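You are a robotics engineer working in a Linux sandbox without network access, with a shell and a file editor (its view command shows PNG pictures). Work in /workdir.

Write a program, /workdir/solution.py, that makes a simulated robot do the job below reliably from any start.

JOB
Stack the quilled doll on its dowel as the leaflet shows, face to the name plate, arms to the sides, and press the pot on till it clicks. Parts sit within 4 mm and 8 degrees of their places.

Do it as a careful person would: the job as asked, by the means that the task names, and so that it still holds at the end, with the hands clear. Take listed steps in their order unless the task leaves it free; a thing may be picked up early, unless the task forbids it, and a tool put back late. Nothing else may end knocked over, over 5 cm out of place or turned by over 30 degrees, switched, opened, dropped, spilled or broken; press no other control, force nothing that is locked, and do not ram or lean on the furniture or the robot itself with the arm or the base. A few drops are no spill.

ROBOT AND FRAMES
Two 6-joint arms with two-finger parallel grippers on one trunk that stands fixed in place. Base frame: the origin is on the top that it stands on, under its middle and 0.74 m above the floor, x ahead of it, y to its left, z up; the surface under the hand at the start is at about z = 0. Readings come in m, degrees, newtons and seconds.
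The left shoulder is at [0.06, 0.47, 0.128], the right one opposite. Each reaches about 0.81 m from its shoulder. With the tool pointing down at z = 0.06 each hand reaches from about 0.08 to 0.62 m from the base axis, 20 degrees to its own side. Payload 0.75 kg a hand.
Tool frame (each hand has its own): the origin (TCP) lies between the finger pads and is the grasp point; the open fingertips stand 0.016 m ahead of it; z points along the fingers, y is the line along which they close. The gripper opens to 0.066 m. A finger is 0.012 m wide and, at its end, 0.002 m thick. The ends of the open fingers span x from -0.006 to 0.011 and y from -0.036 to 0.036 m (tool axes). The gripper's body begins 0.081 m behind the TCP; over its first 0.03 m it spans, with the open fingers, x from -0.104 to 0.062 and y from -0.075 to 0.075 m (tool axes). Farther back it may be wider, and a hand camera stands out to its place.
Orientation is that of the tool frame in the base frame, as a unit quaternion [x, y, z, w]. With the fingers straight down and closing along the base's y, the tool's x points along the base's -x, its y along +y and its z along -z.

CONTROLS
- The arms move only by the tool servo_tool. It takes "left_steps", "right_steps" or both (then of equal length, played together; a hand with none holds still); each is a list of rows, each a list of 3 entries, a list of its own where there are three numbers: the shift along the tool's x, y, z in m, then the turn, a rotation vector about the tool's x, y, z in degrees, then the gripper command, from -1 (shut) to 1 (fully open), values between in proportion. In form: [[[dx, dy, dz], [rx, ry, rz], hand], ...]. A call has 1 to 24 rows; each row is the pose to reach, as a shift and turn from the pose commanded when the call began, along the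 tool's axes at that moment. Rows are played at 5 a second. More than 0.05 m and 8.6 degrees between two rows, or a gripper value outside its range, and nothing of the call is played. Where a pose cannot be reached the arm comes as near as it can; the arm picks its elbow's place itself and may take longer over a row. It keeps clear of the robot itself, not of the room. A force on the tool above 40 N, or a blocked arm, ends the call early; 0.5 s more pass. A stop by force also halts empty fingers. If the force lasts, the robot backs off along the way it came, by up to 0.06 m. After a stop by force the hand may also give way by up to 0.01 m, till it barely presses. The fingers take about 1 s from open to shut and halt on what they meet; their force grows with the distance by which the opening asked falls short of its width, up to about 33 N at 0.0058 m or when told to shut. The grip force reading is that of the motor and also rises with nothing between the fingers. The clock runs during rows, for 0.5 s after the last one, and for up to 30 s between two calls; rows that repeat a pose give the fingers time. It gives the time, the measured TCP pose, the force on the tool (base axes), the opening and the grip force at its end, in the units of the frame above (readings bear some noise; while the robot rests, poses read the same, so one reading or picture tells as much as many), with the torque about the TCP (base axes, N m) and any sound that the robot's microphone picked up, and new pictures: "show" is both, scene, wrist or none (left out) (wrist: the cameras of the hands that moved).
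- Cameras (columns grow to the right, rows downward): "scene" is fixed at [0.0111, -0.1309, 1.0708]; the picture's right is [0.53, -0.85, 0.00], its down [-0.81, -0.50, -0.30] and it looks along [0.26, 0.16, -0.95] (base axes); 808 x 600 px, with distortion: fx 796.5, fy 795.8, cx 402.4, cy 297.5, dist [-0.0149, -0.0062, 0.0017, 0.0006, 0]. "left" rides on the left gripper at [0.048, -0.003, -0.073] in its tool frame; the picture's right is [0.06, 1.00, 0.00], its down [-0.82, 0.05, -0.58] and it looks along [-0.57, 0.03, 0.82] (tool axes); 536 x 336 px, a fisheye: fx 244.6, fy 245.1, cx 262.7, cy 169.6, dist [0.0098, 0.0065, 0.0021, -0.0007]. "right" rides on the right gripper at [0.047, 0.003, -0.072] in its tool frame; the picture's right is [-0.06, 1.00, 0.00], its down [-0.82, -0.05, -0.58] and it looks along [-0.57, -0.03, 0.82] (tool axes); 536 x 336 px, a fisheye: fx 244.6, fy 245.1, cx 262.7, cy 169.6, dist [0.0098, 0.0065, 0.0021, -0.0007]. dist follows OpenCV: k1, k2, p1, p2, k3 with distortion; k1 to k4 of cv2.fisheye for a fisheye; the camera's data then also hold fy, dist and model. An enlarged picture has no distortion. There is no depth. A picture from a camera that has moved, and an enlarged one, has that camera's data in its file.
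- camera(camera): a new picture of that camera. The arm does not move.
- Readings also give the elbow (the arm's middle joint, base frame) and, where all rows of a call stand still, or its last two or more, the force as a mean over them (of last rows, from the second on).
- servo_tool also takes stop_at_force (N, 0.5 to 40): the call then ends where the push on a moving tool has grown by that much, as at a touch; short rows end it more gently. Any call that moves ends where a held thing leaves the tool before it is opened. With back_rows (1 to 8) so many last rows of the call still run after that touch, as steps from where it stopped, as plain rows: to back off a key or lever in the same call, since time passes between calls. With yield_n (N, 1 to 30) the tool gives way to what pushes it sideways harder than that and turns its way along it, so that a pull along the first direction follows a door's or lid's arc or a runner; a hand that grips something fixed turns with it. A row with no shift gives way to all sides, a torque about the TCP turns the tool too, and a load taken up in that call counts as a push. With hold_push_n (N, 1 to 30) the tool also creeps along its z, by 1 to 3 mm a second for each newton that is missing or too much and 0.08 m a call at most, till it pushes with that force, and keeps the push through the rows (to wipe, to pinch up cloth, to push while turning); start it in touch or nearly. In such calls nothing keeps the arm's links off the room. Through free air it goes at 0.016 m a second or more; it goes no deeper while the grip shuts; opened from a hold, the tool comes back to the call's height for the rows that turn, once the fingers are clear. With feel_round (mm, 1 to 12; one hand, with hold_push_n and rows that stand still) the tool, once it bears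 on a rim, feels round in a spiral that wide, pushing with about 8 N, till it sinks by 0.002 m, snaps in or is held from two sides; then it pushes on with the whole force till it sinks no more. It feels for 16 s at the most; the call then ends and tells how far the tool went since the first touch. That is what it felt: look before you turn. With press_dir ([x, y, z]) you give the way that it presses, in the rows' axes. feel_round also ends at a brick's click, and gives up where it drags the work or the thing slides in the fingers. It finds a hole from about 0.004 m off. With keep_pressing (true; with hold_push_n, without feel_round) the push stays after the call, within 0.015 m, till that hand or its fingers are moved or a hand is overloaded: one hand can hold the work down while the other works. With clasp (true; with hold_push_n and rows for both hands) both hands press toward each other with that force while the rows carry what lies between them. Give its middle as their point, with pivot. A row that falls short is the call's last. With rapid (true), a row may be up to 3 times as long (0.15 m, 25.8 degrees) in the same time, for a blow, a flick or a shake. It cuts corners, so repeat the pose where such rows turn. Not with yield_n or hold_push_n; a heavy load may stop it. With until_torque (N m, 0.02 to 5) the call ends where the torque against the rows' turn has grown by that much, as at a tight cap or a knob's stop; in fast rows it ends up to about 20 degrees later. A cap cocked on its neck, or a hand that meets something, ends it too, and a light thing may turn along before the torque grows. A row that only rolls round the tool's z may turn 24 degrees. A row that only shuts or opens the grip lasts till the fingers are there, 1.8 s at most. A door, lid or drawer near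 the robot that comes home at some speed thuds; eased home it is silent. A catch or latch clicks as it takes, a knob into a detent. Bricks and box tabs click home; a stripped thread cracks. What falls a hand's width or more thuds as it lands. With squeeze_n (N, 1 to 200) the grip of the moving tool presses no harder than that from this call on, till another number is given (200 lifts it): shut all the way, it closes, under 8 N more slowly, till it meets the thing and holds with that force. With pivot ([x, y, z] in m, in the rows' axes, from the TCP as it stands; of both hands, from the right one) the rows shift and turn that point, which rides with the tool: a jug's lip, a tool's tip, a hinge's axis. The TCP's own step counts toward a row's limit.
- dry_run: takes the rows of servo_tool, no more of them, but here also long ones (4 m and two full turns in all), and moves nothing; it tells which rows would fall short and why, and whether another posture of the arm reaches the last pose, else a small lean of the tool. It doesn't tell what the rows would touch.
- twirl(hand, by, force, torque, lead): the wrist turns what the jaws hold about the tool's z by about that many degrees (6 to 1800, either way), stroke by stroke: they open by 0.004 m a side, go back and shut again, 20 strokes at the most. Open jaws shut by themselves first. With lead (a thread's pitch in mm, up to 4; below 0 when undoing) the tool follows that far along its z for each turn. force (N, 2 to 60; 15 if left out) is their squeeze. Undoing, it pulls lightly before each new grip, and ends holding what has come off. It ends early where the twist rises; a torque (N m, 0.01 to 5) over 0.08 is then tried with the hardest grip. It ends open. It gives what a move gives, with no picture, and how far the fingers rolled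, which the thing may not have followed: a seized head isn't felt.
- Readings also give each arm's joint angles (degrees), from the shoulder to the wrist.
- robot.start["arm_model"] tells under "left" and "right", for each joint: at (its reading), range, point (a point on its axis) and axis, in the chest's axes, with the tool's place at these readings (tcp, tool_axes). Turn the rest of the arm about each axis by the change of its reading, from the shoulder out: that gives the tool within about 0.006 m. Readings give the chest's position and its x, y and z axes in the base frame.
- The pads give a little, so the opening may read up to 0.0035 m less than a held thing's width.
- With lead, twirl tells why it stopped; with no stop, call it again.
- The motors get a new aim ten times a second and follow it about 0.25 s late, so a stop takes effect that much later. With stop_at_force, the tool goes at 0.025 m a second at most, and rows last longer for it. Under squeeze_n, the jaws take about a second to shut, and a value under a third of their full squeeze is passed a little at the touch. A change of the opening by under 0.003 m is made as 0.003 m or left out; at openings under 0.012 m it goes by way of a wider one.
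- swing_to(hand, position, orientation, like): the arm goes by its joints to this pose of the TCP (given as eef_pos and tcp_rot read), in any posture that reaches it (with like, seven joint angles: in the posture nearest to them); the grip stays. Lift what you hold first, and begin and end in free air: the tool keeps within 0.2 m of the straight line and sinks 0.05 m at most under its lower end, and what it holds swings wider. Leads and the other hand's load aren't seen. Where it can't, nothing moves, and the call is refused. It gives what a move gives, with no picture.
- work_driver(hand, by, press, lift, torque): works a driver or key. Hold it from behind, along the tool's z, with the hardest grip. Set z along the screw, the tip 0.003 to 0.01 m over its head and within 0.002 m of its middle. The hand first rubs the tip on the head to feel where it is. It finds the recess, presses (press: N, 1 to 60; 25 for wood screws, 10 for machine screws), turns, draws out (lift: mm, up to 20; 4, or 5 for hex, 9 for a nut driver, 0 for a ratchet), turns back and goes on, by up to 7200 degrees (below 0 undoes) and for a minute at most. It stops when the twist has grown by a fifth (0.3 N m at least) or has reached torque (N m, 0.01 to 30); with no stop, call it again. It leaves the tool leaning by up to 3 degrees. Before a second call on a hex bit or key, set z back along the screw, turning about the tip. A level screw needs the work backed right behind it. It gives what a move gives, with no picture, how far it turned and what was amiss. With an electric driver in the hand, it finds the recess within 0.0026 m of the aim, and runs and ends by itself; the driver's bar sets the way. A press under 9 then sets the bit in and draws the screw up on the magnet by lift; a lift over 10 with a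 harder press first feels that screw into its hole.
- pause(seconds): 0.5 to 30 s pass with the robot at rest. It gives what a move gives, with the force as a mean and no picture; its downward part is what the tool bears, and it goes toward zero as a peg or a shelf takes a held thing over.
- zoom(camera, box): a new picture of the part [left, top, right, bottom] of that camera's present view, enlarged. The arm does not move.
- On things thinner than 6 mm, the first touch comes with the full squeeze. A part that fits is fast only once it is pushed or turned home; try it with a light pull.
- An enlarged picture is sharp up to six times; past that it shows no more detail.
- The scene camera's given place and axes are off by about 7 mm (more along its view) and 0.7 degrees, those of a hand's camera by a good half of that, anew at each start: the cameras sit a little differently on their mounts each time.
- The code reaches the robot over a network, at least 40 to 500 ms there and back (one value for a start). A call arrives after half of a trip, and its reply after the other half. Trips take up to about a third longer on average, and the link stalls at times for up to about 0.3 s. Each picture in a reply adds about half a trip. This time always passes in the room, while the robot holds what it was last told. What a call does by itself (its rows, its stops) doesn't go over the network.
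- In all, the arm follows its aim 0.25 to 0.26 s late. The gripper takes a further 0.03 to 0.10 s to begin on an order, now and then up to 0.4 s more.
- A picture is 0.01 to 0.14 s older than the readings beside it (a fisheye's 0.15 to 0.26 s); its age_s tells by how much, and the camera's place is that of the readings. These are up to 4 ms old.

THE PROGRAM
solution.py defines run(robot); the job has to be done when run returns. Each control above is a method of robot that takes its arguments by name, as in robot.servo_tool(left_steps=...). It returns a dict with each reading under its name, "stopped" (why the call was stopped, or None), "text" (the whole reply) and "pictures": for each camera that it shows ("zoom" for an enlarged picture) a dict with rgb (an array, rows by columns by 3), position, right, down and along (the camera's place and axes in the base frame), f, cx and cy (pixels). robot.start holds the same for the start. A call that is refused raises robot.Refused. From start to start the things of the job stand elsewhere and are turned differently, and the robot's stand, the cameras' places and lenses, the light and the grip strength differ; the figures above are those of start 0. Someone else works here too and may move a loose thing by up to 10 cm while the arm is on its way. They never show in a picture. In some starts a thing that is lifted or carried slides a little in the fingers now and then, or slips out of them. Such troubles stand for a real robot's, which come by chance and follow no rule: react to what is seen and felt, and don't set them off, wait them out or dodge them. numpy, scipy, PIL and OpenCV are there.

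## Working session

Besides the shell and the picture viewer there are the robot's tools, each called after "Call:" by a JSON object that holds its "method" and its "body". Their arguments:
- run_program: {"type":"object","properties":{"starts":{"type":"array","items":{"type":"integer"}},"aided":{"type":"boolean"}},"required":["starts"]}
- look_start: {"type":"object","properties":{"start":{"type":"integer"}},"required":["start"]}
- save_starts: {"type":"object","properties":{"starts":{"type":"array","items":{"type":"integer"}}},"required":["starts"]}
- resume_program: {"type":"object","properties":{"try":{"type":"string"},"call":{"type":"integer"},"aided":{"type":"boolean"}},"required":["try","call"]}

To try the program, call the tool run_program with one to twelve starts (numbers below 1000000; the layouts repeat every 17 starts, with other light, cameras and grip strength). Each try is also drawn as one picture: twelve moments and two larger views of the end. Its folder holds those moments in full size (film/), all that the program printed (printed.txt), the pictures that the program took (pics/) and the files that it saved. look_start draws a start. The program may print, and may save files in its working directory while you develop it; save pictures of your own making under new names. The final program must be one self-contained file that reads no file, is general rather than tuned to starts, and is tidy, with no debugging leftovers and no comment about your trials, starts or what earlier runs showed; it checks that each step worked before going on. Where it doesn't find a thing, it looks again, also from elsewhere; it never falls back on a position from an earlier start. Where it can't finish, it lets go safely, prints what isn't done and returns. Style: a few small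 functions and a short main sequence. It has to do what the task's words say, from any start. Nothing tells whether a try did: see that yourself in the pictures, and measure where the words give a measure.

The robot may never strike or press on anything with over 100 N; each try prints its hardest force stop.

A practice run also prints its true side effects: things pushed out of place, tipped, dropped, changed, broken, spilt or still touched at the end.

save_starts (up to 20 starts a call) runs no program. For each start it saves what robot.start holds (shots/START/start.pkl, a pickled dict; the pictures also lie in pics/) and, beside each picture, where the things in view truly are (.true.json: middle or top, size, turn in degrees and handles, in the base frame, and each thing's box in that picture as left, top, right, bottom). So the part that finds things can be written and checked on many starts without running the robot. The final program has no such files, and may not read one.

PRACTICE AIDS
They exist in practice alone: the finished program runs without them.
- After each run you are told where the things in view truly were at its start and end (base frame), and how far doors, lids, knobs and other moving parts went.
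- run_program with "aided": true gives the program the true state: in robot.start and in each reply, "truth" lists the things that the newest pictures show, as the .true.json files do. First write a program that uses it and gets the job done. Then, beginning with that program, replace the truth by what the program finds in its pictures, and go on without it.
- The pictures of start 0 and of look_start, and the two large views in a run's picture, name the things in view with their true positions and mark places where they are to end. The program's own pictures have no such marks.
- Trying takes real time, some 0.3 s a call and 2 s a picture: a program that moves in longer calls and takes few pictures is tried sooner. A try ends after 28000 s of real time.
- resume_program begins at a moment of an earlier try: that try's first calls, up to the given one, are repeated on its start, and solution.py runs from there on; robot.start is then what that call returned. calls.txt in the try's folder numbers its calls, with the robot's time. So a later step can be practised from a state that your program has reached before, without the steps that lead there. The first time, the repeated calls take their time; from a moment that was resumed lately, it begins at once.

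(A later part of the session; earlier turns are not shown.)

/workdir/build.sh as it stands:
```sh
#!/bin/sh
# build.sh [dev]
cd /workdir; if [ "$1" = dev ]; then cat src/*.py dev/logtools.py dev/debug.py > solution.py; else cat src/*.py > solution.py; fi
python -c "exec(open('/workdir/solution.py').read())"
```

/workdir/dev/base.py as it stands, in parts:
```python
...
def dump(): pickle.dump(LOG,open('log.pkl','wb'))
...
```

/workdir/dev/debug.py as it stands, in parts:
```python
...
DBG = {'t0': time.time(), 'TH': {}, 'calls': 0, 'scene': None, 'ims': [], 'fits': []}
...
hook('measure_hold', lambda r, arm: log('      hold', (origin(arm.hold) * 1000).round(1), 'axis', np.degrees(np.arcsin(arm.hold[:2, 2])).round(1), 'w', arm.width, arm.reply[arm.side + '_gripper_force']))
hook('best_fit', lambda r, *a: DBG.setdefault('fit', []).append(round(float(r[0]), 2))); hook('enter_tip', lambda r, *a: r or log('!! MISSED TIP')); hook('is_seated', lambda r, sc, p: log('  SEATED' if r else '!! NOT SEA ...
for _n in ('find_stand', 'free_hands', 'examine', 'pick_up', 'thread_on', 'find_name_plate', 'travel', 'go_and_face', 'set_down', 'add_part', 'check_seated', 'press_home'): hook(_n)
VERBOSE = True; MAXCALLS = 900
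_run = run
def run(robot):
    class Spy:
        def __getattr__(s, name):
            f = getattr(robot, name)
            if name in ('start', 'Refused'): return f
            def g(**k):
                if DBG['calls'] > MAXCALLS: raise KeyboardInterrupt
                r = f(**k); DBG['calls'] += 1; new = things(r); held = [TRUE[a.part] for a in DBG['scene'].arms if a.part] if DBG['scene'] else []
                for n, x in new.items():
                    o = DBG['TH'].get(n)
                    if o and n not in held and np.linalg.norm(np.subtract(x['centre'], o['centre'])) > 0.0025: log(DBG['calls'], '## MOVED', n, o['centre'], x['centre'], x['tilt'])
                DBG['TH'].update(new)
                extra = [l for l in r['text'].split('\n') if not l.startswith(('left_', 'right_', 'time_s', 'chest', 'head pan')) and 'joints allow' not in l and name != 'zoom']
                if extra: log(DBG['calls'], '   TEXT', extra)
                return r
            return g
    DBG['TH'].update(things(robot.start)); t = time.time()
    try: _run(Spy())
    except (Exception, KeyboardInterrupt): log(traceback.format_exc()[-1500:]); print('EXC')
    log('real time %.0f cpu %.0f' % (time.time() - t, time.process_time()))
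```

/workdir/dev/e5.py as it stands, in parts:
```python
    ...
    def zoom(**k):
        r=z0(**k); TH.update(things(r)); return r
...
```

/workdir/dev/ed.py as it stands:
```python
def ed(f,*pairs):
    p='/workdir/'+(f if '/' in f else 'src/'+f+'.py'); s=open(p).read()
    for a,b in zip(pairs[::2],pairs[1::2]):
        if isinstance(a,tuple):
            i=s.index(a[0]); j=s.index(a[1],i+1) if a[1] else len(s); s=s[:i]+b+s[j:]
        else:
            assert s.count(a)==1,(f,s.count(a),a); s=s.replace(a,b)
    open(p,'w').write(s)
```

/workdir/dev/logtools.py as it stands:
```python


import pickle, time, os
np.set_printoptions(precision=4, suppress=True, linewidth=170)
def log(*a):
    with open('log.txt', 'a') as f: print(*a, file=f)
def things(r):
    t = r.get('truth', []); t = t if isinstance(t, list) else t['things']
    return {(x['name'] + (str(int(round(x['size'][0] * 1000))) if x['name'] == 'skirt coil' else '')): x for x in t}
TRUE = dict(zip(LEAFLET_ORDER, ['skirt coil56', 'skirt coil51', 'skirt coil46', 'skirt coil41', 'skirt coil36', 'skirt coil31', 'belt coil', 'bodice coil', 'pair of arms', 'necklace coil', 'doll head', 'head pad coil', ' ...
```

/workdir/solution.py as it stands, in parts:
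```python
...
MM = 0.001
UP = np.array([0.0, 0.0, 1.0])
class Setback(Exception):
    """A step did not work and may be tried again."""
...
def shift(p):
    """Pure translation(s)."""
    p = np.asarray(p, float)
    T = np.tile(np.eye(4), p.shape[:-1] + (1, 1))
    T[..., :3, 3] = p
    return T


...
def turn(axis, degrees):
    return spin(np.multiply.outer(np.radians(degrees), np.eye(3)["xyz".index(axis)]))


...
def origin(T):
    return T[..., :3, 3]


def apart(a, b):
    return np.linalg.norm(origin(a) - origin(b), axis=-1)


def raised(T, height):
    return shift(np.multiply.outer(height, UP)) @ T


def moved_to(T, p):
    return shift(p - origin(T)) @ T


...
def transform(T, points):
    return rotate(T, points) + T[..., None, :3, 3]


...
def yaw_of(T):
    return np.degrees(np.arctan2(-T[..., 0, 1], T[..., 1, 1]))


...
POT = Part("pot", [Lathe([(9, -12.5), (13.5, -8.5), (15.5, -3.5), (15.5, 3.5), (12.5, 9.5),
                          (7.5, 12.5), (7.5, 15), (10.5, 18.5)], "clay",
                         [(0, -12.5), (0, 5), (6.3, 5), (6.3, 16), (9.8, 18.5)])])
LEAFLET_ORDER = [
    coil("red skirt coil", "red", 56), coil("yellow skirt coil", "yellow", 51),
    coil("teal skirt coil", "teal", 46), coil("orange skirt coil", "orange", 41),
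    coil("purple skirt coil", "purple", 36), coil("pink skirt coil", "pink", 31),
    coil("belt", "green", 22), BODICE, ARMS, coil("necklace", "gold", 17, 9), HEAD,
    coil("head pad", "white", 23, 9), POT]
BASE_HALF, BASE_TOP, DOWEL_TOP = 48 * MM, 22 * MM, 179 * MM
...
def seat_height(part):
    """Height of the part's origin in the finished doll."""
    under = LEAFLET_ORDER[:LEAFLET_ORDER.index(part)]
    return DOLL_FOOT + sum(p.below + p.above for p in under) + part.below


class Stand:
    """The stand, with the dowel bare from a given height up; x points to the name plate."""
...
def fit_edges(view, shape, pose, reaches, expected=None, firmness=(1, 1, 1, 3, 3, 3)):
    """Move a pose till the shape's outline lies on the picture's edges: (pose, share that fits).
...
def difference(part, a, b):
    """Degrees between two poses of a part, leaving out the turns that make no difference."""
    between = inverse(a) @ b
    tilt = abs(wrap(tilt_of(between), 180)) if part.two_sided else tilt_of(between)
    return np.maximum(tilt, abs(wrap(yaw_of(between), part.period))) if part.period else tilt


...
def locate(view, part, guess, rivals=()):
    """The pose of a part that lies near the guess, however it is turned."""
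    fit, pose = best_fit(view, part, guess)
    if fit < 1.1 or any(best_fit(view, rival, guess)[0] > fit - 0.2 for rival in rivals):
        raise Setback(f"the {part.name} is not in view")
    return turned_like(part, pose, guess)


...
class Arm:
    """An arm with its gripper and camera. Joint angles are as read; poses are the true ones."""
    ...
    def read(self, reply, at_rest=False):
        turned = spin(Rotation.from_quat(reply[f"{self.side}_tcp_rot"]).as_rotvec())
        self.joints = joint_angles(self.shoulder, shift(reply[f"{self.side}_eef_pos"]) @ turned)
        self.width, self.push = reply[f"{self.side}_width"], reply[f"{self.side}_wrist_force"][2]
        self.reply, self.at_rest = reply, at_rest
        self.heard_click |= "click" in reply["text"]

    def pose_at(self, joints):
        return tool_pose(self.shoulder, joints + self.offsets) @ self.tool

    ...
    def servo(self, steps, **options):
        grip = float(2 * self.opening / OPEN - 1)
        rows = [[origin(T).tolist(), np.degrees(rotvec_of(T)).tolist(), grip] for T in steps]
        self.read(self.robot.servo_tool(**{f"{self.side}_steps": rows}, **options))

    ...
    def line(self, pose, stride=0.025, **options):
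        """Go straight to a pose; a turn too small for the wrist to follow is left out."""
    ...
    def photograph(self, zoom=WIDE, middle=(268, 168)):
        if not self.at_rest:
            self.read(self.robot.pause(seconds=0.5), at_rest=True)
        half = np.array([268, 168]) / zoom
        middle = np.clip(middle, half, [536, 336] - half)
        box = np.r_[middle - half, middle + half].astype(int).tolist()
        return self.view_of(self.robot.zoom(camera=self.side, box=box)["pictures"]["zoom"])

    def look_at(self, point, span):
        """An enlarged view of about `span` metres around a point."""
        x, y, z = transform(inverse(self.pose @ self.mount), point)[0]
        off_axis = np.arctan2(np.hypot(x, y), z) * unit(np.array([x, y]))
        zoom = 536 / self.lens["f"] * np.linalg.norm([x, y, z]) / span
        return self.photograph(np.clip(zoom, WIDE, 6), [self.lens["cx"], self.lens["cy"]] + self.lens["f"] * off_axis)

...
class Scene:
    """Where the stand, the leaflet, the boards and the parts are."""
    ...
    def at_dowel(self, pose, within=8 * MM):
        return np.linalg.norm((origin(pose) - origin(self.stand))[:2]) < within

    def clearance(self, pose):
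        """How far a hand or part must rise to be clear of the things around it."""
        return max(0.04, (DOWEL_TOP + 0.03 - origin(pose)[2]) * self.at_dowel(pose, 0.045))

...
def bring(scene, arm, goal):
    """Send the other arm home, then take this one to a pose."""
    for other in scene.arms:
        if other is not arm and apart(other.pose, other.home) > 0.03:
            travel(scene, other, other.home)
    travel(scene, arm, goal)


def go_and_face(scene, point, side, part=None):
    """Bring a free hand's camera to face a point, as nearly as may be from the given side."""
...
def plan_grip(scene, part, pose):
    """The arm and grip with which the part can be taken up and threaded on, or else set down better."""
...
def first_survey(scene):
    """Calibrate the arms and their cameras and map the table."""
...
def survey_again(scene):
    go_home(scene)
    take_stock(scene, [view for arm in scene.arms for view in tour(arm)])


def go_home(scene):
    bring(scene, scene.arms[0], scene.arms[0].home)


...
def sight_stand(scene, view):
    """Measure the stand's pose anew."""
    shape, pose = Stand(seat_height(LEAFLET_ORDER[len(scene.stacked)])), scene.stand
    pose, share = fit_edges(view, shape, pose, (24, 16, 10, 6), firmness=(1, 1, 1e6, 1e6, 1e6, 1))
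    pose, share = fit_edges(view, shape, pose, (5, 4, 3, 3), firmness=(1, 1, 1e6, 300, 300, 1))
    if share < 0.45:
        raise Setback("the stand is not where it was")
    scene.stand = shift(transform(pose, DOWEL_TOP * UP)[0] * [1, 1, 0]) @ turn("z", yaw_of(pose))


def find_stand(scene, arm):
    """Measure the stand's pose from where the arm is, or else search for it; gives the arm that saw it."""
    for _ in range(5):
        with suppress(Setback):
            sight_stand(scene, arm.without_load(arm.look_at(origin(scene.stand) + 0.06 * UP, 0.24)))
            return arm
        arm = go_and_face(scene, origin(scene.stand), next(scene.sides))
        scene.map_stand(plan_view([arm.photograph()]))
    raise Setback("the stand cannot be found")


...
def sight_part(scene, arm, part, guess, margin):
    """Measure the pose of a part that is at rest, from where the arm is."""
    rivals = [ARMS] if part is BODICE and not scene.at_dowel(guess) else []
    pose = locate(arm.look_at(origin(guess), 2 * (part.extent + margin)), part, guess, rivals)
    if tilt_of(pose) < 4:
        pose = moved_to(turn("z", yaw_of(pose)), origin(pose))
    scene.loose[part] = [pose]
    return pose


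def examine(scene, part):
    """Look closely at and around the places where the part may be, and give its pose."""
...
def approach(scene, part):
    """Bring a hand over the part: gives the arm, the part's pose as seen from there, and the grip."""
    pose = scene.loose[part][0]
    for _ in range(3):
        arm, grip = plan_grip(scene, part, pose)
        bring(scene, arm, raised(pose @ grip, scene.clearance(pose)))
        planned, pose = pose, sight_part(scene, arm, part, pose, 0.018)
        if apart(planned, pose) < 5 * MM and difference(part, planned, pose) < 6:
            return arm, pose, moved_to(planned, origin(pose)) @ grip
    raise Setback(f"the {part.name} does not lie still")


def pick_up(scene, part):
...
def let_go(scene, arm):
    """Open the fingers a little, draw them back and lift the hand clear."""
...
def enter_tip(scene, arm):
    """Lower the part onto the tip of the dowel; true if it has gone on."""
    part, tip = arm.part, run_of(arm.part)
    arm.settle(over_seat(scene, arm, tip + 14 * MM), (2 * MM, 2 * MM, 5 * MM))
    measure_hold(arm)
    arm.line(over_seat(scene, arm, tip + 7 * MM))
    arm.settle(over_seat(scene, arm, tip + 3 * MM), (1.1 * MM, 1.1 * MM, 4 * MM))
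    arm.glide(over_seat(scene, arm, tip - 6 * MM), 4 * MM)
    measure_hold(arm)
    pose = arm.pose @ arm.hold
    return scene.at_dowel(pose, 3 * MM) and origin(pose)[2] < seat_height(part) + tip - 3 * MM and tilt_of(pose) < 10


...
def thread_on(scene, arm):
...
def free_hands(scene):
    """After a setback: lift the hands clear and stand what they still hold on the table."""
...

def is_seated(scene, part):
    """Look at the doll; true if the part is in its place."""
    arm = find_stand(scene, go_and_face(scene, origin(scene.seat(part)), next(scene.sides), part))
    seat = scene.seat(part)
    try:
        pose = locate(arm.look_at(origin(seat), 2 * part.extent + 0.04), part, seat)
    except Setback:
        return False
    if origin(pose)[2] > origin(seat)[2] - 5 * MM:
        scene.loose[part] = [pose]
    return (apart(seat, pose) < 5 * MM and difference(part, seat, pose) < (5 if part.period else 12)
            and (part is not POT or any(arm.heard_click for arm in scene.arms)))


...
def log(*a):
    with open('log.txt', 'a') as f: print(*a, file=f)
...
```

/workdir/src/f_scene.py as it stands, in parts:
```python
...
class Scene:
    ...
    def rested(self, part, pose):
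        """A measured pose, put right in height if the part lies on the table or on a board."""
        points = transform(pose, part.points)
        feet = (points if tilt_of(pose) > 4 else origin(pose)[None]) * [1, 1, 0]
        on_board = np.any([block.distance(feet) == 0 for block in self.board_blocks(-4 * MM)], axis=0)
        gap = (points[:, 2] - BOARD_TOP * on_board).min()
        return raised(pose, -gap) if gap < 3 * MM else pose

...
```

```bash
cd /workdir && cat > /tmp/p.py <<'EOF'
exec(open('/workdir/dev/ed.py').read())
ed('d_arm',
'''    def pose_at(self, joints):''','''    def call(self, control, **arguments):
        try:
            return getattr(self.robot, control)(**arguments)
        except self.robot.Refused as refusal:
            raise Setback(f"the robot refused: {refusal}") from refusal

    def pose_at(self, joints):''',
'''self.robot.servo_tool(**{''','''self.call("servo_tool", **{''',
'''self.robot.pause(seconds=0.5)''','''self.call("pause", seconds=0.5)''',
'''self.robot.zoom(camera=self.side, box=box)''','''self.call("zoom", camera=self.side, box=box)''')
ed('h_task',('    shape, pose = Stand(seat','def find_stand'),
'''    shape, on_table = Stand(seat_height(LEAFLET_ORDER[len(scene.stacked)])), raised(scene.stand, -origin(scene.stand)[2])
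    pose, share = fit_edges(view, shape, on_table, (24, 16, 10, 6), firmness=(1, 1, 1500, 1e6, 1e6, 1))
    pose, share = fit_edges(view, shape, pose, (5, 4, 3, 3), on_table, firmness=(1, 1, 500, 300, 300, 1))
    if share < 0.45 or abs(origin(pose)[2]) > 8 * MM:
        raise Setback("the stand is not where it was")
    scene.stand = shift(transform(pose, DOWEL_TOP * UP)[0] - DOWEL_TOP * UP) @ turn("z", yaw_of(pose))


''',
'''    scene.loose[part] = [pose]
    return pose
''','''    scene.loose[part] = [scene.rested(part, pose)]
    return pose
''',
('    pose = scene.loose[part][0]\n    for _ in range(3):','    raise Setback(f"the {part.name} does not lie'),
'''    for _ in range(3):
        planned = scene.loose[part][0]
        arm, grip = plan_grip(scene, part, planned)
        bring(scene, arm, raised(planned @ grip, scene.clearance(planned)))
        seen = sight_part(scene, arm, part, planned, 0.018)
        if apart(planned, scene.loose[part][0]) < 5 * MM and difference(part, planned, seen) < 6:
            return arm, seen, moved_to(planned, origin(seen)) @ grip
''',
'tip - 6 * MM), 4 * MM)','tip - 10 * MM), 5 * MM)',
('def is_seated',None),
'''def is_seated(scene, arm, part):
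    """Look at the doll from where the arm is; true if the part is in its place."""
    seat = scene.seat(part)
    try:
        pose = locate(arm.look_at(origin(seat), 2 * part.extent + 0.04), part, seat)
    except Setback:
        return False
    rise = (origin(pose) - origin(seat))[2]
    if rise > -7 * MM:
        scene.loose[part] = [pose]
    return (scene.at_dowel(pose, 6 * MM) and abs(rise) < 7 * MM and difference(part, seat, pose) < (5 if part.period else 12)
            and (part is not POT or any(arm.heard_click for arm in scene.arms)))


def add_part(scene, part):
    """Work on a part till it is seen in its place on the dowel."""
    for attempt in range(9):
        try:
            if attempt:
                free_hands(scene)
                onlooker = go_and_face(scene, origin(scene.seat(part)), next(scene.sides), part)
                if is_seated(scene, find_stand(scene, onlooker), part):
                    return
            if attempt % 3 == 2:
                survey_again(scene)
            if attempt or not scene.loose[part]:
                examine(scene, part)
            arm = pick_up(scene, part)
            thread_on(scene, arm)
            let_go(scene, arm)
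            if is_seated(scene, arm, part):
                return
        except Setback as setback:
            print(f"Setback: {setback}.")
    raise Setback(f"the {part.name} could not be put in its place")


def run(robot):
    scene = Scene([Arm(robot, "left"), Arm(robot, "right")])
    try:
        for arm in scene.arms:
            arm.line(arm.home)
        first_survey(scene)
        build_doll(scene)
    except Setback as setback:
        missing = ", ".join(part.name for part in LEAFLET_ORDER[len(scene.stacked):])
        print(f"Stopping: {setback}. Not in place: {missing}.")
        with suppress(Setback):
            free_hands(scene)
    go_home(scene)


def build_doll(scene):
    for part in LEAFLET_ORDER[len(scene.stacked):]:
        add_part(scene, part)
        scene.stacked.append(part)
        del scene.loose[part]
''')
ed('dev/debug.py',"lambda r, sc, p: log('  SEATED'","lambda r, sc, arm, p: log('  SEATED'",
"VERBOSE = True; MAXCALLS = 900",'''VERBOSE = True; MAXCALLS = 1300; RESUME = None
def dump_state(scene):
    st = dict(arms=[{k: v for k, v in vars(a).items() if k not in ('robot', 'reply')} for a in scene.arms], n=len(scene.stacked), loose={LEAFLET_ORDER.index(p): l for p, l in scene.loose.items()}, rest={k: getattr(scene, k) for k in ('leaflet', 'boards', 'stand')}, calls=DBG['calls'])
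    for a in st['arms']: a['lens'] = {k: v for k, v in a['lens'].items() if k != 'rgb'}
    pickle.dump(st, open('state_%02d.pkl' % len(scene.stacked), 'wb')); log(DBG['calls'], 'STATE', len(scene.stacked))
_add = add_part
def add_part(scene, part): dump_state(scene); _add(scene, part)
def resumed(robot):
    st = pickle.loads(RESUME); arms = [object.__new__(Arm) for _ in 'lr']
    for a, d in zip(arms, st['arms']): vars(a).update(d); a.robot = robot; a.read(robot.start)
    scene = DBG['scene'] = Scene(arms); vars(scene).update(st['rest']); scene.stacked = LEAFLET_ORDER[:st['n']]; scene.loose = {LEAFLET_ORDER[i]: l for i, l in st['loose'].items()}
    DBG['calls'] = st['calls']; build_doll(scene); go_home(scene)''',
"try: _run(Spy())","try: (resumed if RESUME else _run)(Spy())")
EOF
python /tmp/p.py; cat > resume.sh <<'EOF'
#!/bin/sh
# resume.sh RUN N [extra calls]: dev build that goes on from state N of that run; prints the call number
cd /workdir; ./build.sh dev; python - "$@" <<'PY'
import sys,pickle
b=open('/workdir/runs/%s/state_%02d.pkl'%(sys.argv[1],int(sys.argv[2])),'rb').read(); c=pickle.loads(b)['calls']
open('/workdir/solution.py','a').write('\nRESUME = %r\nMAXCALLS = %d\n'%(b,c+int(sys.argv[3]) if len(sys.argv)>3 else 1500)); print('call',c)
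PY
EOF
chmod +x resume.sh; ./build.sh dev; head -5 runs/016_start13/calls.txt; tail -3 runs/016_start13/calls.txt
```

```text
1 3.5 s servo_tool
2 6.7 s servo_tool
3 8.8 s servo_tool
4 10.2 s pause
5 10.7 s zoom
899 1621.8 s zoom
900 1629.3 s servo_tool
901 1634.6 s servo_tool
```

Call:
{"method": "run_program", "body": {"starts": [1,9,13,0,6,14,16,12], "aided": true}}

```text
start 1: the program ran to its end; ended at 1680 s after 1050 calls; force stops 0; side effects: none; picture: runs/017_start1/film.png
truly, at the start (base frame, m): doll stand middle [0.2, -0.075, 0.09], turned -90.0 degrees; skirt coil middle [0.152, 0.266, 0.005], turned -127.0 degrees; skirt coil middle [0.162, 0.085, 0.013], turned 61.0 degrees; skirt coil middle [0.322, 0.075, 0.013], turned -143.0 degrees; skirt coil middle [0.234, 0.253, 0.005], turned 154.0 degrees; skirt coil middle [0.073, 0.088, 0.005], turned -97.0 degrees; skirt coil middle [0.152, 0.171, 0.013], turned -156.0 degrees; belt coil middle [0.161, -0.153, 0.005], turned 159.0 degrees; bodice coil middle [0.316, -0.124, 0.01], turned -180.0 degrees; pair of arms middle [0.419, -0.338, 0.018], turned 69.0 degrees; necklace coil middle [0.221, -0.317, 0.013], turned -153.0 degrees; doll head middle [0.254, -0.451, 0.013], turned -24.0 degrees; head pad coil middle [0.325, 0.0, 0.005], turned -61.0 degrees; water pot middle [0.259, -0.279, 0.024], turned -89.0 degrees; doll leaflet middle [0.505, 0.057, 0.133], turned -83.0 degrees; board of skirt coils middle [0.24, 0.11, 0.004], turned -90.0 degrees
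truly, at the end (base frame, m): doll stand middle [0.202, -0.082, 0.09], turned -91.0 degrees; skirt coil middle [0.202, -0.083, 0.029], turned 42.0 degrees; skirt coil middle [0.202, -0.083, 0.039], turned -40.0 degrees; skirt coil middle [0.202, -0.083, 0.049], turned -175.0 degrees; skirt coil middle [0.202, -0.083, 0.059], turned -175.0 degrees; skirt coil middle [0.202, -0.083, 0.069], turned -58.0 degrees; skirt coil middle [0.201, -0.083, 0.078], turned 69.0 degrees; belt coil middle [0.202, -0.083, 0.088], turned 165.0 degrees; bodice coil middle [0.202, -0.083, 0.103], turned 160.0 degrees; pair of arms middle [0.202, -0.082, 0.131], turned 91.0 degrees; necklace coil middle [0.201, -0.082, 0.128], turned -75.0 degrees; doll head middle [0.206, -0.082, 0.145], turned -91.0 degrees; head pad coil middle [0.201, -0.082, 0.163], turned 43.0 degrees; water pot middle [0.323, -0.092, 0.015], turned 46.0 degrees; board of doll parts middle [0.259, -0.279, 0.004], turned -89.0 degrees; board of skirt coils middle [0.241, 0.109, 0.004], turned -90.0 degrees
Setback: the head pad needs another grip.
Setback: the pot needs another grip.
Setback: the pot is not in view.
Setback: the pot needs another grip.
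Setback: the robot refused: row 1 steps farther than a row can; nothing moved.
Setback: the right hand is held back.
Setback: the pot does not lie still.
Setback: the pot is not in view.
Setback: the robot refused: row 1 steps farther than a row can; nothing moved.
Setback: the pot is not in view.
Stopping: the pot could not be put in its place. Not in place: pot.

start 9: the program ran to its end; ended at 1941 s after 1060 calls; force stops 2, the hardest at 43 N; side effects: doll pad is still touched; doll pot is still touched; picture: runs/017_start9/film.png
truly, at the start (base frame, m): doll stand middle [0.191, -0.005, 0.09], turned -89.0 degrees; skirt coil middle [0.27, 0.319, 0.005], turned 169.0 degrees; skirt coil middle [0.142, 0.108, 0.013], turned 122.0 degrees; skirt coil middle [0.339, 0.008, 0.005], turned -87.0 degrees; skirt coil middle [0.009, 0.144, 0.005], turned 129.0 degrees; skirt coil middle [0.188, 0.337, 0.005], turned -151.0 degrees; skirt coil middle [0.284, 0.188, 0.013], turned 17.0 degrees; belt coil middle [0.086, -0.121, 0.005], turned 160.0 degrees; bodice coil middle [0.29, -0.059, 0.01], turned 116.0 degrees; pair of arms middle [0.307, -0.193, 0.026], turned 71.0 degrees; necklace coil middle [0.239, -0.143, 0.013], turned 157.0 degrees; doll head middle [0.489, -0.132, 0.013], turned -63.0 degrees; head pad coil middle [0.213, -0.304, 0.013], turned -101.0 degrees; water pot middle [0.24, -0.21, 0.024], turned -90.0 degrees; doll leaflet middle [0.485, 0.122, 0.133], turned -90.0 degrees; board of skirt coils middle [0.24, 0.16, 0.004], turned -90.0 degrees
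truly, at the end (base frame, m): doll stand middle [0.356, -0.427, 0.09], turned -25.0 degrees; skirt coil middle [0.356, -0.427, 0.029], turned -119.0 degrees; skirt coil middle [0.356, -0.428, 0.039], turned 72.0 degrees; skirt coil middle [0.356, -0.428, 0.049], turned 111.0 degrees; skirt coil middle [0.356, -0.428, 0.059], turned -69.0 degrees; skirt coil middle [0.356, -0.428, 0.069], turned -145.0 degrees; skirt coil middle [0.356, -0.427, 0.078], turned 157.0 degrees; belt coil middle [0.356, -0.427, 0.088], turned 13.0 degrees; bodice coil middle [0.356, -0.427, 0.103], turned -95.0 degrees; pair of arms middle [0.356, -0.427, 0.131], turned 79.0 degrees; necklace coil middle [0.356, -0.427, 0.128], turned -177.0 degrees; doll head middle [0.36, -0.428, 0.145], turned -91.0 degrees; head pad coil middle [0.274, -0.433, 0.292], turned 110.0 degrees; water pot middle [0.263, -0.434, 0.309], turned -53.0 degrees; board of doll parts middle [0.24, -0.21, 0.004], turned -90.0 degrees; board of skirt coils middle [0.241, 0.165, 0.004], turned -91.0 degrees
Setback: the necklace needs another grip.
Setback: the head pad is not in view.
Setback: the right hand is held back.
Setback: the pot cannot be found.
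Setback: the pot needs another grip.
Setback: the pot needs another grip.
Setback: the pot needs another grip.
Setback: the pot has not clicked.
Setback: the right arm stopped in row 13 (right hand): the force on the tool passed its limit at 40 N (the readings are from after the stop); the commanded pose is now the measured one.
Setback: the right arm stopped in row 17 (right hand): the force on the tool passed its limit at 43 N (the readings are from after the stop); the commanded pose is now the measured one.
Setback: there is no room to set the pot down.
Stopping: the pot could not be put in its place. Not in place: pot.

start 13: the program ran to its end; ended at 2038 s after 1047 calls; force stops 0; side effects: none; picture: runs/017_start13/film.png
truly, at the start (base frame, m): doll stand middle [0.264, -0.066, 0.09], turned -82.0 degrees; skirt coil middle [0.192, 0.282, 0.005], turned -4.0 degrees; skirt coil middle [0.225, 0.062, 0.013], turned -90.0 degrees; skirt coil middle [0.324, 0.261, 0.005], turned 151.0 degrees; skirt coil middle [0.077, 0.1, 0.005], turned -131.0 degrees; skirt coil middle [0.285, 0.175, 0.013], turned 71.0 degrees; skirt coil middle [0.226, 0.179, 0.013], turned 35.0 degrees; belt coil middle [0.256, -0.182, 0.013], turned -150.0 degrees; bodice coil middle [0.282, -0.419, 0.01], turned -161.0 degrees; pair of arms middle [0.389, -0.257, 0.026], turned -176.0 degrees; necklace coil middle [0.192, -0.428, 0.005], turned -31.0 degrees; doll head middle [0.352, -0.313, 0.021], turned -169.0 degrees; head pad coil middle [0.335, -0.199, 0.013], turned 166.0 degrees; water pot middle [0.29, -0.26, 0.024], turned -90.0 degrees; board of skirt coils middle [0.29, 0.11, 0.004], turned -90.0 degrees; doll leaflet middle [0.537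, 0.037, 0.133], turned -89.0 degrees
truly, at the end (base frame, m): doll stand middle [0.264, -0.067, 0.09], turned -83.0 degrees; skirt coil middle [0.264, -0.067, 0.029], turned -99.0 degrees; skirt coil middle [0.263, -0.067, 0.039], turned 106.0 degrees; skirt coil middle [0.263, -0.067, 0.049], turned -107.0 degrees; skirt coil middle [0.264, -0.067, 0.059], turned 29.0 degrees; skirt coil middle [0.264, -0.068, 0.069], turned 18.0 degrees; skirt coil middle [0.264, -0.068, 0.078], turned 162.0 degrees; belt coil middle [0.263, -0.067, 0.088], turned -145.0 degrees; bodice coil middle [0.263, -0.067, 0.103], turned 133.0 degrees; pair of arms middle [0.264, -0.068, 0.131], turned 93.0 degrees; necklace coil middle [0.264, -0.068, 0.128], turned -123.0 degrees; doll head middle [0.267, -0.067, 0.145], turned -82.0 degrees; head pad coil middle [0.264, -0.068, 0.163], turned 44.0 degrees; water pot middle [0.17, -0.114, 0.015], turned 145.0 degrees; board of doll parts middle [0.29, -0.261, 0.004], turned -90.0 degrees; board of skirt coils middle [0.29, 0.11, 0.004], turned -90.0 degrees
Setback: the pot does not lie still.
Setback: the pot does not lie still.
Setback: the pot needs another grip.
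Setback: the pot does not lie still.
Setback: the pot is not in view.
Setback: the pot does not lie still.
Setback: the pot is not in view.
Setback: the pot is not in view.
Setback: the pot needs another grip.
Stopping: the pot could not be put in its place. Not in place: pot.

start 0: the program ran to its end; ended at 2249 s after 1301 calls; force stops 1, the hardest at 43 N; side effects: none; picture: runs/017_start0/film.png
truly, at the start (base frame, m): doll stand middle [0.25, -0.075, 0.09], turned -90.0 degrees; skirt coil middle [0.277, 0.177, 0.013], turned 3.0 degrees; skirt coil middle [0.267, 0.021, 0.013], turned -13.0 degrees; skirt coil middle [0.085, 0.126, 0.005], turned -112.0 degrees; skirt coil middle [0.386, 0.066, 0.013], turned 19.0 degrees; skirt coil middle [0.314, -0.161, 0.012], turned 163.0 degrees; skirt coil middle [0.255, 0.253, 0.005], turned -90.0 degrees; belt coil middle [0.22, -0.2, 0.013], turned -90.0 degrees; bodice coil middle [0.399, -0.381, 0.013], turned 18.0 degrees; pair of arms middle [0.444, -0.25, 0.018], turned 101.0 degrees; necklace coil middle [0.394, -0.058, 0.005], turned 96.0 degrees; doll head middle [0.352, -0.418, 0.013], turned 143.0 degrees; head pad coil middle [0.415, -0.132, 0.005], turned 172.0 degrees; water pot middle [0.29, -0.26, 0.024], turned -90.0 degrees; board of skirt coils middle [0.29, 0.11, 0.004], turned -90.0 degrees; board of doll parts middle [0.29, -0.26, 0.004], turned -90.0 degrees
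truly, at the end (base frame, m): doll stand middle [0.376, -0.011, 0.09], turned -104.0 degrees; skirt coil middle [0.375, -0.011, 0.029], turned -41.0 degrees; skirt coil middle [0.376, -0.011, 0.039], turned 50.0 degrees; skirt coil middle [0.375, -0.011, 0.049], turned 144.0 degrees; skirt coil middle [0.376, -0.01, 0.059], turned -69.0 degrees; skirt coil middle [0.376, -0.01, 0.069], turned 56.0 degrees; skirt coil middle [0.376, -0.011, 0.078], turned 62.0 degrees; belt coil middle [0.376, -0.011, 0.088], turned -179.0 degrees; bodice coil middle [0.375, -0.011, 0.103], turned 143.0 degrees; pair of arms middle [0.375, -0.011, 0.131], turned -29.0 degrees; necklace coil middle [0.375, -0.011, 0.128], turned -152.0 degrees; doll head middle [0.374, -0.014, 0.145], turned 167.0 degrees; head pad coil middle [0.376, -0.01, 0.163], turned 74.0 degrees; water pot middle [0.241, -0.094, 0.015], turned -148.0 degrees; board of skirt coils middle [0.29, 0.141, 0.004], turned -85.0 degrees; doll leaflet middle [0.554, 0.072, 0.133], turned -91.0 degrees
Setback: the head needs another grip.
Setback: the head cannot be found.
Setback: the right arm stopped in row 3 (right hand): the held thing left the tool; the commanded pose is now the measured one.
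Setback: the right arm stopped in row 15 (right hand): the force on the tool passed its limit at 43 N (the readings are from after the stop); the commanded pose is now the measured one.
Setback: the right arm stopped in row 6 (right hand): the held thing left the tool; the commanded pose is now the measured one.
Setback: the pot needs another grip.
Setback: the pot is not in view.
Setback: the pot needs another grip.
Setback: the pot has not clicked.
Setback: the pot does not lie still.
Setback: the right hand is held back.
Setback: the pot cannot be found.
Setback: the pot does not lie still.
EXC

start 6: the program ran to its end; ended at 2481 s after 1301 calls; force stops 0; side effects: none; picture: runs/017_start6/film.png
truly, at the start (base frame, m): doll stand middle [0.125, -0.011, 0.09], turned -99.0 degrees; skirt coil middle [0.235, 0.337, 0.005], turned 20.0 degrees; skirt coil middle [0.13, 0.093, 0.013], turned 8.0 degrees; skirt coil middle [0.259, 0.046, 0.009], turned 53.0 degrees; skirt coil middle [0.037, 0.197, 0.005], turned -149.0 degrees; skirt coil middle [0.163, 0.218, 0.013], turned -53.0 degrees; skirt coil middle [0.155, 0.313, 0.005], turned -56.0 degrees; belt coil middle [0.144, -0.128, 0.013], turned -169.0 degrees; bodice coil middle [0.157, -0.262, 0.018], turned -10.0 degrees; pair of arms middle [0.398, -0.281, 0.018], turned -81.0 degrees; necklace coil middle [0.283, -0.156, 0.013], turned -93.0 degrees; doll head middle [0.27, -0.087, 0.013], turned 131.0 degrees; head pad coil middle [0.163, -0.356, 0.005], turned 29.0 degrees; water pot middle [0.203, -0.219, 0.024], turned -93.0 degrees; doll leaflet middle [0.421, 0.125, 0.133], turned -86.0 degrees; board of doll parts middle [0.203, -0.219, 0.004], turned -93.0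 degrees
truly, at the end (base frame, m): doll stand middle [0.172, -0.046, 0.09], turned -97.0 degrees; skirt coil middle [0.172, -0.046, 0.029], turned 154.0 degrees; skirt coil middle [0.172, -0.046, 0.039], turned 35.0 degrees; skirt coil middle [0.172, -0.046, 0.049], turned 16.0 degrees; skirt coil middle [0.172, -0.046, 0.059], turned 35.0 degrees; skirt coil middle [0.172, -0.046, 0.069], turned 132.0 degrees; skirt coil middle [0.172, -0.046, 0.078], turned 120.0 degrees; belt coil middle [0.172, -0.046, 0.088], turned -17.0 degrees; bodice coil middle [0.172, -0.046, 0.103], turned -179.0 degrees; pair of arms middle [0.172, -0.046, 0.131], turned -97.0 degrees; necklace coil middle [0.172, -0.046, 0.128], turned -22.0 degrees; doll head middle [0.176, -0.046, 0.145], turned -98.0 degrees; head pad coil middle [0.172, -0.046, 0.163], turned -61.0 degrees; water pot middle [0.375, -0.148, 0.016], turned 3.0 degrees; doll leaflet middle [0.421, 0.125, 0.133], turned -86.0 degrees; board of skirt coils middle [0.19, 0.16, 0.004], turned -90.0 degrees
Setback: the pair of arms is not in view.
Setback: the pair of arms cannot be found.
Setback: the pair of arms needs another grip.
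Setback: the head needs another grip.
Setback: the head needs another grip.
Setback: the head needs another grip.
Setback: the pot needs another grip.
Setback: the pot is not in the fingers.
Setback: the right hand is held back.
Setback: the pot has not clicked.
Setback: the pot does not lie still.
EXC

start 14: the program did not end by itself; ended at 94 s after 84 calls; force stops 0; side effects: none; picture: runs/017_start14/film.png
truly, at the start (base frame, m): doll stand middle [0.176, -0.037, 0.09], turned -91.0 degrees; skirt coil middle [0.319, 0.169, 0.013], turned 16.0 degrees; skirt coil middle [0.124, 0.077, 0.013], turned -57.0 degrees; skirt coil middle [0.338, 0.284, 0.005], turned -59.0 degrees; skirt coil middle [0.286, -0.058, 0.005], turned 99.0 degrees; skirt coil middle [0.243, 0.105, 0.013], turned -5.0 degrees; skirt coil middle [0.128, 0.186, 0.013], turned 15.0 degrees; belt coil middle [0.228, -0.152, 0.013], turned -28.0 degrees; bodice coil middle [0.417, -0.248, 0.01], turned 132.0 degrees; pair of arms middle [0.309, 0.027, 0.019], turned -29.0 degrees; necklace coil middle [0.376, -0.186, 0.005], turned -88.0 degrees; doll head middle [0.206, -0.339, 0.013], turned 108.0 degrees; head pad coil middle [0.343, -0.298, 0.013], turned -154.0 degrees; water pot middle [0.24, -0.21, 0.024], turned -90.0 degrees; board of doll parts middle [0.24, -0.21, 0.004], turned -90.0 degrees; doll leaflet middle [0.503, 0.083, 0.133], turned -94.0 degrees
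truly, at the end (base frame, m): doll stand middle [0.176, -0.037, 0.09], turned -91.0 degrees; skirt coil middle [0.319, 0.169, 0.013], turned 16.0 degrees; skirt coil middle [0.124, 0.077, 0.013], turned -57.0 degrees; skirt coil middle [0.338, 0.284, 0.005], turned -59.0 degrees; skirt coil middle [0.286, -0.058, 0.005], turned 99.0 degrees; skirt coil middle [0.243, 0.105, 0.013], turned -5.0 degrees; skirt coil middle [0.128, 0.186, 0.013], turned 15.0 degrees; belt coil middle [0.228, -0.152, 0.013], turned -28.0 degrees; bodice coil middle [0.417, -0.248, 0.01], turned 132.0 degrees; pair of arms middle [0.309, 0.027, 0.019], turned -29.0 degrees; necklace coil middle [0.376, -0.186, 0.005], turned -88.0 degrees; doll head middle [0.206, -0.339, 0.013], turned 108.0 degrees; head pad coil middle [0.343, -0.298, 0.013], turned -154.0 degrees; water pot middle [0.24, -0.21, 0.024], turned -90.0 degrees; board of doll parts middle [0.24, -0.21, 0.004], turned -90.0 degrees; board of skirt coils middle [0.223, 0.142, 0.004], turned -90.0 degrees

start 16: the program ran to its end; ended at 2170 s after 1238 calls; force stops 0; side effects: none; picture: runs/017_start16/film.png
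truly, at the start (base frame, m): doll stand middle [0.291, -0.072, 0.09], turned -90.0 degrees; skirt coil middle [0.358, 0.074, 0.013], turned -73.0 degrees; skirt coil middle [0.263, 0.041, 0.013], turned 49.0 degrees; skirt coil middle [0.448, 0.015, 0.011], turned -125.0 degrees; skirt coil middle [0.429, -0.114, 0.005], turned 174.0 degrees; skirt coil middle [0.36, 0.232, 0.005], turned -64.0 degrees; skirt coil middle [0.208, 0.16, 0.005], turned 62.0 degrees; belt coil middle [0.286, -0.226, 0.013], turned -88.0 degrees; bodice coil middle [0.321, -0.334, 0.018], turned 35.0 degrees; pair of arms middle [0.474, -0.277, 0.022], turned -103.0 degrees; necklace coil middle [0.421, -0.277, 0.013], turned -178.0 degrees; doll head middle [0.414, -0.369, 0.021], turned 80.0 degrees; head pad coil middle [0.238, -0.439, 0.005], turned 104.0 degrees; water pot middle [0.358, -0.284, 0.024], turned -88.0 degrees; board of skirt coils middle [0.349, 0.111, 0.004], turned -86.0 degrees; board of doll parts middle [0.358, -0.284, 0.004], turned -88.0 degrees
truly, at the end (base frame, m): doll stand middle [0.291, -0.073, 0.09], turned -90.0 degrees; skirt coil middle [0.291, -0.072, 0.029], turned -173.0 degrees; skirt coil middle [0.291, -0.072, 0.039], turned 147.0 degrees; skirt coil middle [0.291, -0.073, 0.049], turned 157.0 degrees; skirt coil middle [0.291, -0.072, 0.059], turned 66.0 degrees; skirt coil middle [0.291, -0.072, 0.069], turned -78.0 degrees; skirt coil middle [0.291, -0.073, 0.078], turned -66.0 degrees; belt coil middle [0.291, -0.073, 0.088], turned -131.0 degrees; bodice coil middle [0.291, -0.073, 0.103], turned -95.0 degrees; pair of arms middle [0.291, -0.073, 0.131], turned -90.0 degrees; necklace coil middle [0.291, -0.072, 0.128], turned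 -80.0 degrees; doll head middle [0.295, -0.073, 0.145], turned -91.0 degrees; head pad coil middle [0.291, -0.073, 0.163], turned -109.0 degrees; water pot middle [0.399, -0.088, 0.015], turned -98.0 degrees; board of doll parts middle [0.358, -0.284, 0.004], turned -88.0 degrees; board of skirt coils middle [0.349, 0.111, 0.004], turned -86.0 degrees
Setback: the purple skirt coil is not in view.
Setback: the purple skirt coil cannot be found.
Setback: the pair of arms is not in view.
Setback: the pot does not lie still.
Setback: the pot does not lie still.
Setback: the pot needs another grip.
Setback: the pot needs another grip.
Setback: the pot has not clicked.
Setback: the pot does not lie still.
Setback: the pot does not lie still.
Setback: the pot needs another grip.
Setback: the pot cannot be found.
Stopping: the pot could not be put in its place. Not in place: pot.

start 12: the program ran to its end; ended at 1998 s after 1206 calls; force stops 0; side effects: none; picture: runs/017_start12/film.png
truly, at the start (base frame, m): doll stand middle [0.187, -0.045, 0.09], turned -93.0 degrees; skirt coil middle [0.06, 0.168, 0.005], turned -118.0 degrees; skirt coil middle [0.131, 0.067, 0.01], turned 40.0 degrees; skirt coil middle [0.258, 0.318, 0.005], turned -13.0 degrees; skirt coil middle [0.062, 0.278, 0.005], turned 123.0 degrees; skirt coil middle [0.308, -0.069, 0.005], turned -57.0 degrees; skirt coil middle [0.302, 0.119, 0.013], turned 22.0 degrees; belt coil middle [0.209, -0.165, 0.013], turned 109.0 degrees; bodice coil middle [0.329, -0.13, 0.018], turned -83.0 degrees; pair of arms middle [0.345, -0.318, 0.022], turned 144.0 degrees; necklace coil middle [0.129, -0.353, 0.005], turned -57.0 degrees; doll head middle [0.35, -0.001, 0.013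], turned 84.0 degrees; head pad coil middle [0.443, -0.158, 0.005], turned -84.0 degrees; water pot middle [0.24, -0.21, 0.024], turned -90.0 degrees; doll leaflet middle [0.493, 0.114, 0.133], turned -90.0 degrees; board of skirt coils middle [0.259, 0.141, 0.004], turned -94.0 degrees
truly, at the end (base frame, m): doll stand middle [0.188, -0.045, 0.09], turned -93.0 degrees; skirt coil middle [0.187, -0.045, 0.029], turned 100.0 degrees; skirt coil middle [0.188, -0.045, 0.039], turned 88.0 degrees; skirt coil middle [0.188, -0.045, 0.049], turned 4.0 degrees; skirt coil middle [0.187, -0.045, 0.059], turned -68.0 degrees; skirt coil middle [0.187, -0.045, 0.069], turned -80.0 degrees; skirt coil middle [0.188, -0.045, 0.078], turned -120.0 degrees; belt coil middle [0.188, -0.045, 0.088], turned 24.0 degrees; bodice coil middle [0.188, -0.045, 0.103], turned -63.0 degrees; pair of arms middle [0.187, -0.045, 0.131], turned -91.0 degrees; necklace coil middle [0.188, -0.045, 0.128], turned 151.0 degrees; doll head middle [0.192, -0.045, 0.145], turned -92.0 degrees; head pad coil middle [0.188, -0.045, 0.163], turned -59.0 degrees; water pot middle [0.307, -0.051, 0.015], turned -151.0 degrees; board of doll parts middle [0.241, -0.209, 0.004], turned -90.0 degrees; board of skirt coils middle [0.259, 0.141, 0.004], turned -94.0 degrees
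Setback: the bodice is not in view.
Setback: the bodice cannot be found.
Setback: the head pad needs another grip.
Setback: the pot needs another grip.
Setback: the pot needs another grip.
Setback: the pot needs another grip.
Setback: the pot does not lie still.
Setback: the pot needs another grip.
Setback: the pot is not in view.
Setback: the pot is not in view.
Setback: the pot is not in view.
Setback: the pot is not in view.
Stopping: the pot could not be put in its place. Not in place: pot.
```

```bash
cd /workdir; grep -H "real time" runs/017*/log.txt; cat runs/017_start14/printed.txt | tail -5; tail -3 runs/017_start14/log.txt; dmesg 2>/dev/null | tail -3; free -m; awk '/STATE 12/{f=1} f' runs/017_start13/log.txt | grep -v ' line ' | cut -c1-170 | head -60
```

```text
runs/017_start0/log.txt:real time 4441 cpu 230
runs/017_start1/log.txt:real time 3098 cpu 162
runs/017_start12/log.txt:real time 3649 cpu 199
runs/017_start13/log.txt:real time 3463 cpu 157
runs/017_start16/log.txt:real time 3870 cpu 208
runs/017_start6/log.txt:real time 4413 cpu 222
runs/017_start9/log.txt:real time 4256 cpu 182
2      line z250.0 err [-0.2 -1.   5.9] F [5.7, 3.6, 3.9] 0.0661
cal [-0.4  0.1 -0.2  1.2 -1.2 -0.9] [-1.3  5.7  3.2] [ 2.1  0.4 -0.2]
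cal [ 0.7  0.2 -0.6 -2.4 -0.2 -2.8] [ 1.4 -1.1  2.2] [2.6 0.7 0.6]
               total        used        free      shared  buff/cache   available
Mem:            3987         371        3481          13         367        3616
Swap:              0           0           0
663 STATE 12
663 PLAN pot pick 0.04 right tilt 21 heading 170 [ 30.  14. 115.  20.  68.  30.]
666   approach (291.1 -260.5 22.8) t166.6 y-1.6 share 0.57 fit [1.43] [ 290 -261   24] t0 y-180
666 PLAN pot pick 0.16 right tilt 112 heading -130 [ 68.  23. 117. -40.  81. 140.]
670   approach (290.2 -256.2 27.3) t108.8 y-51.2 share 0.34 fit [1.24] [ 290 -261   24] t0 y-180
670 PLAN pot pick 0.11 right tilt 56 heading 0 [  13.   22.  118.   50.   80. -139.]
675   approach (291.2 -261.7 19.3) t134.8 y-53.2 share 0.45 fit [1.33] [ 290 -261   24] t0 y-180
675 !! pick_up the pot does not lie still 
679   stand (262.3 -68.5 0.8) t0.0 y-171.8 tilt 0.7 share 0.65 [264 -67  90] t0 y-173
680 !! locate the pot is not in view [0.66]
!! NOT SEATED pot ([28.9, -193.2, -151.9], 134.8) t=2260
683   examine (282.9 -260.0 38.8) t139.7 y-36.9 share 0.39 fit [1.23] [ 290 -261   24] t0 y-180
683 PLAN pot pick 0.18 right tilt 84 heading -30 [  22.   31.  101.   34.   99. -154.]
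687   approach (290.1 -261.5 24.1) t40.9 y-21.0 share 0.37 fit [1.26] [ 290 -261   24] t0 y-180
687 PLAN pot pick 0.04 right tilt 28 heading 0 [  34.    9.  119.   15.   63. -133.]
690   approach (293.0 -262.1 23.4) t139.0 y-23.9 share 0.46 fit [1.32] [ 290 -261   24] t0 y-180
690 PLAN pot pick 0.18 right tilt 84 heading -180 [ 72.  13. 135. -58.  66. 140.]
694   approach (291.3 -259.0 20.5) t104.1 y-24.0 share 0.40 fit [1.32] [ 290 -261   24] t0 y-180
694 !! pick_up the pot does not lie still 
700   stand (262.0 -64.9 3.1) t0.0 y-172.8 tilt 0.5 share 0.63 [264 -67  90] t0 y-173
701 !! locate the pot is not in view [0.53]
!! NOT SEATED pot ([29.2, -194.2, -158.8], 104.1) t=2349
753 map leaflet (437.0 38.7 0.0) t0.0 y2.0 stand (263.5 -67.5 0.0) t0.0 y-174.0 {'clay': [[292, -262]]}
756   examine (290.8 -261.5 22.0) t0.8 y0.0 share 0.60 fit [1.49] [ 290 -261   24] t0 y-180
759   stand (260.0 -66.4 2.6) t0.0 y-172.1 tilt 0.2 share 0.87 [264 -67  90] t0 y-173
764   examine (292.5 -259.9 21.1) t0.7 y0.0 share 0.52 fit [1.42] [ 290 -261   24] t0 y-180
764 PLAN pot pick 0.04 right tilt 21 heading 170 [ 30.  14. 115.  20.  69.  30.]
768   approach (291.2 -260.5 21.6) t0.5 y0.0 share 0.57 fit [1.46] [ 290 -261   24] t0 y-180
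776   measure_hold (290.8 -260.8 61.6) t177.4 y0.1 share 0.58 fit [1.42] [ 290 -261   63] t2 y-180
      hold [ 0.  -0.1  8.5] axis [-20.    0.7] w 0.0301 14.8
776 !! thread_on the pot needs another grip 
779   measure_hold (292.7 -260.3 102.5) t177.6 y-0.2 share 0.57 fit [1.47] [ 292 -260  104] t2 y-180
      hold [ 0.  -0.1  8.5] axis [-20.1   0.9] w 0.0301 15.0
787 ## MOVED water pot [0.166, -0.118, 0.019] [0.155, -0.126, 0.015] 111
793   stand (262.6 -66.7 4.7) t0.0 y-172.0 tilt 0.1 share 0.65 [264 -67  90] t0 y-173
794 !! locate the pot is not in view [0.81]
!! NOT SEATED pot ([-96.9, -50.7, -166.1], 115.4) t=2635
797   examine (158.8 -124.1 15.6) t61.8 y35.2 share 0.27 fit [1.13] [ 155 -126   15] t111 y-153
797 PLAN pot pick 0.14 right tilt 49 heading 0 [  71.   21.  103.    7.   72. -146.]
801   approach (157.7 -125.2 17.6) t158.7 y31.5 share 0.47 fit [1.32] [ 155 -126   15] t111 y-153
801 PLAN pot pick 0.10 right tilt 105 heading -170 [ 99.  15. 134. -71.  56. 134.]
805   approach (151.2 -127.2 14.3) t110.5 y11.9 share 0.23 fit [1.17] [ 155 -126   15] t111 y-153
805 PLAN pot pick 0.04 right tilt 98 heading 10 [  66.   13.  115.   20.   58. -134.]
809   approach (156.9 -125.9 16.3) t155.6 y14.7 share 0.47 fit [1.28] [ 155 -126   15] t111 y-153
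809 !! pick_up the pot does not lie still 
813   stand (263.6 -68.2 4.0) t0.0 y-172.0 tilt 0.5 share 0.85 [264 -67  90] t0 y-173
814 !! locate the pot is not in view [0.31]
!! NOT SEATED pot ([-106.7, -57.6, -162.4], 155.6) t=2715
817   examine (158.1 -122.9 14.6) t155.6 y14.9 share 0.34 fit [1.12] [ 155 -126   15] t111 y-153
817 PLAN pot pick 0.05 right tilt 105 heading 160 [ 97.  11. 138. -77.  50. 126.]
821   approach (150.6 -126.9 13.7) t96.0 y3.5 share 0.27 fit [1.16] [ 155 -126   15] t111 y-153
821 PLAN pot pick 0.18 right tilt 77 heading 20 [  62.   14.  115.   27.   59. -135.]
825   approach (156.8 -126.0 16.0) t127.0 y-20.5 share 0.42 fit [1.29] [ 155 -126   15] t111 y-153
825 PLAN pot pick 0.26 right tilt 84 heading 170 [ 95.  19. 118. -44.  66. 142.]
829 !! locate the pot is not in view [1.08]
834   stand (260.2 -65.7 3.1) t0.0 y-172.7 tilt 0.5 share 0.67 [264 -67  90] t0 y-173
835 !! locate the pot is not in view [0.77]
!! NOT SEATED pot ([-103.5, -60.3, -163.3], 127.0) t=2801
886 map leaflet (437.0 38.7 0.0) t0.0 y2.0 stand (263.5 -67.5 0.0) t0.0 y-174.0 {'clay': [[154, -126]]}
889   examine (154.1 -125.6 11.2) t5.6 y-0.1 share 0.21 fit [1.1] [ 155 -126   15] t111 y-153
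```

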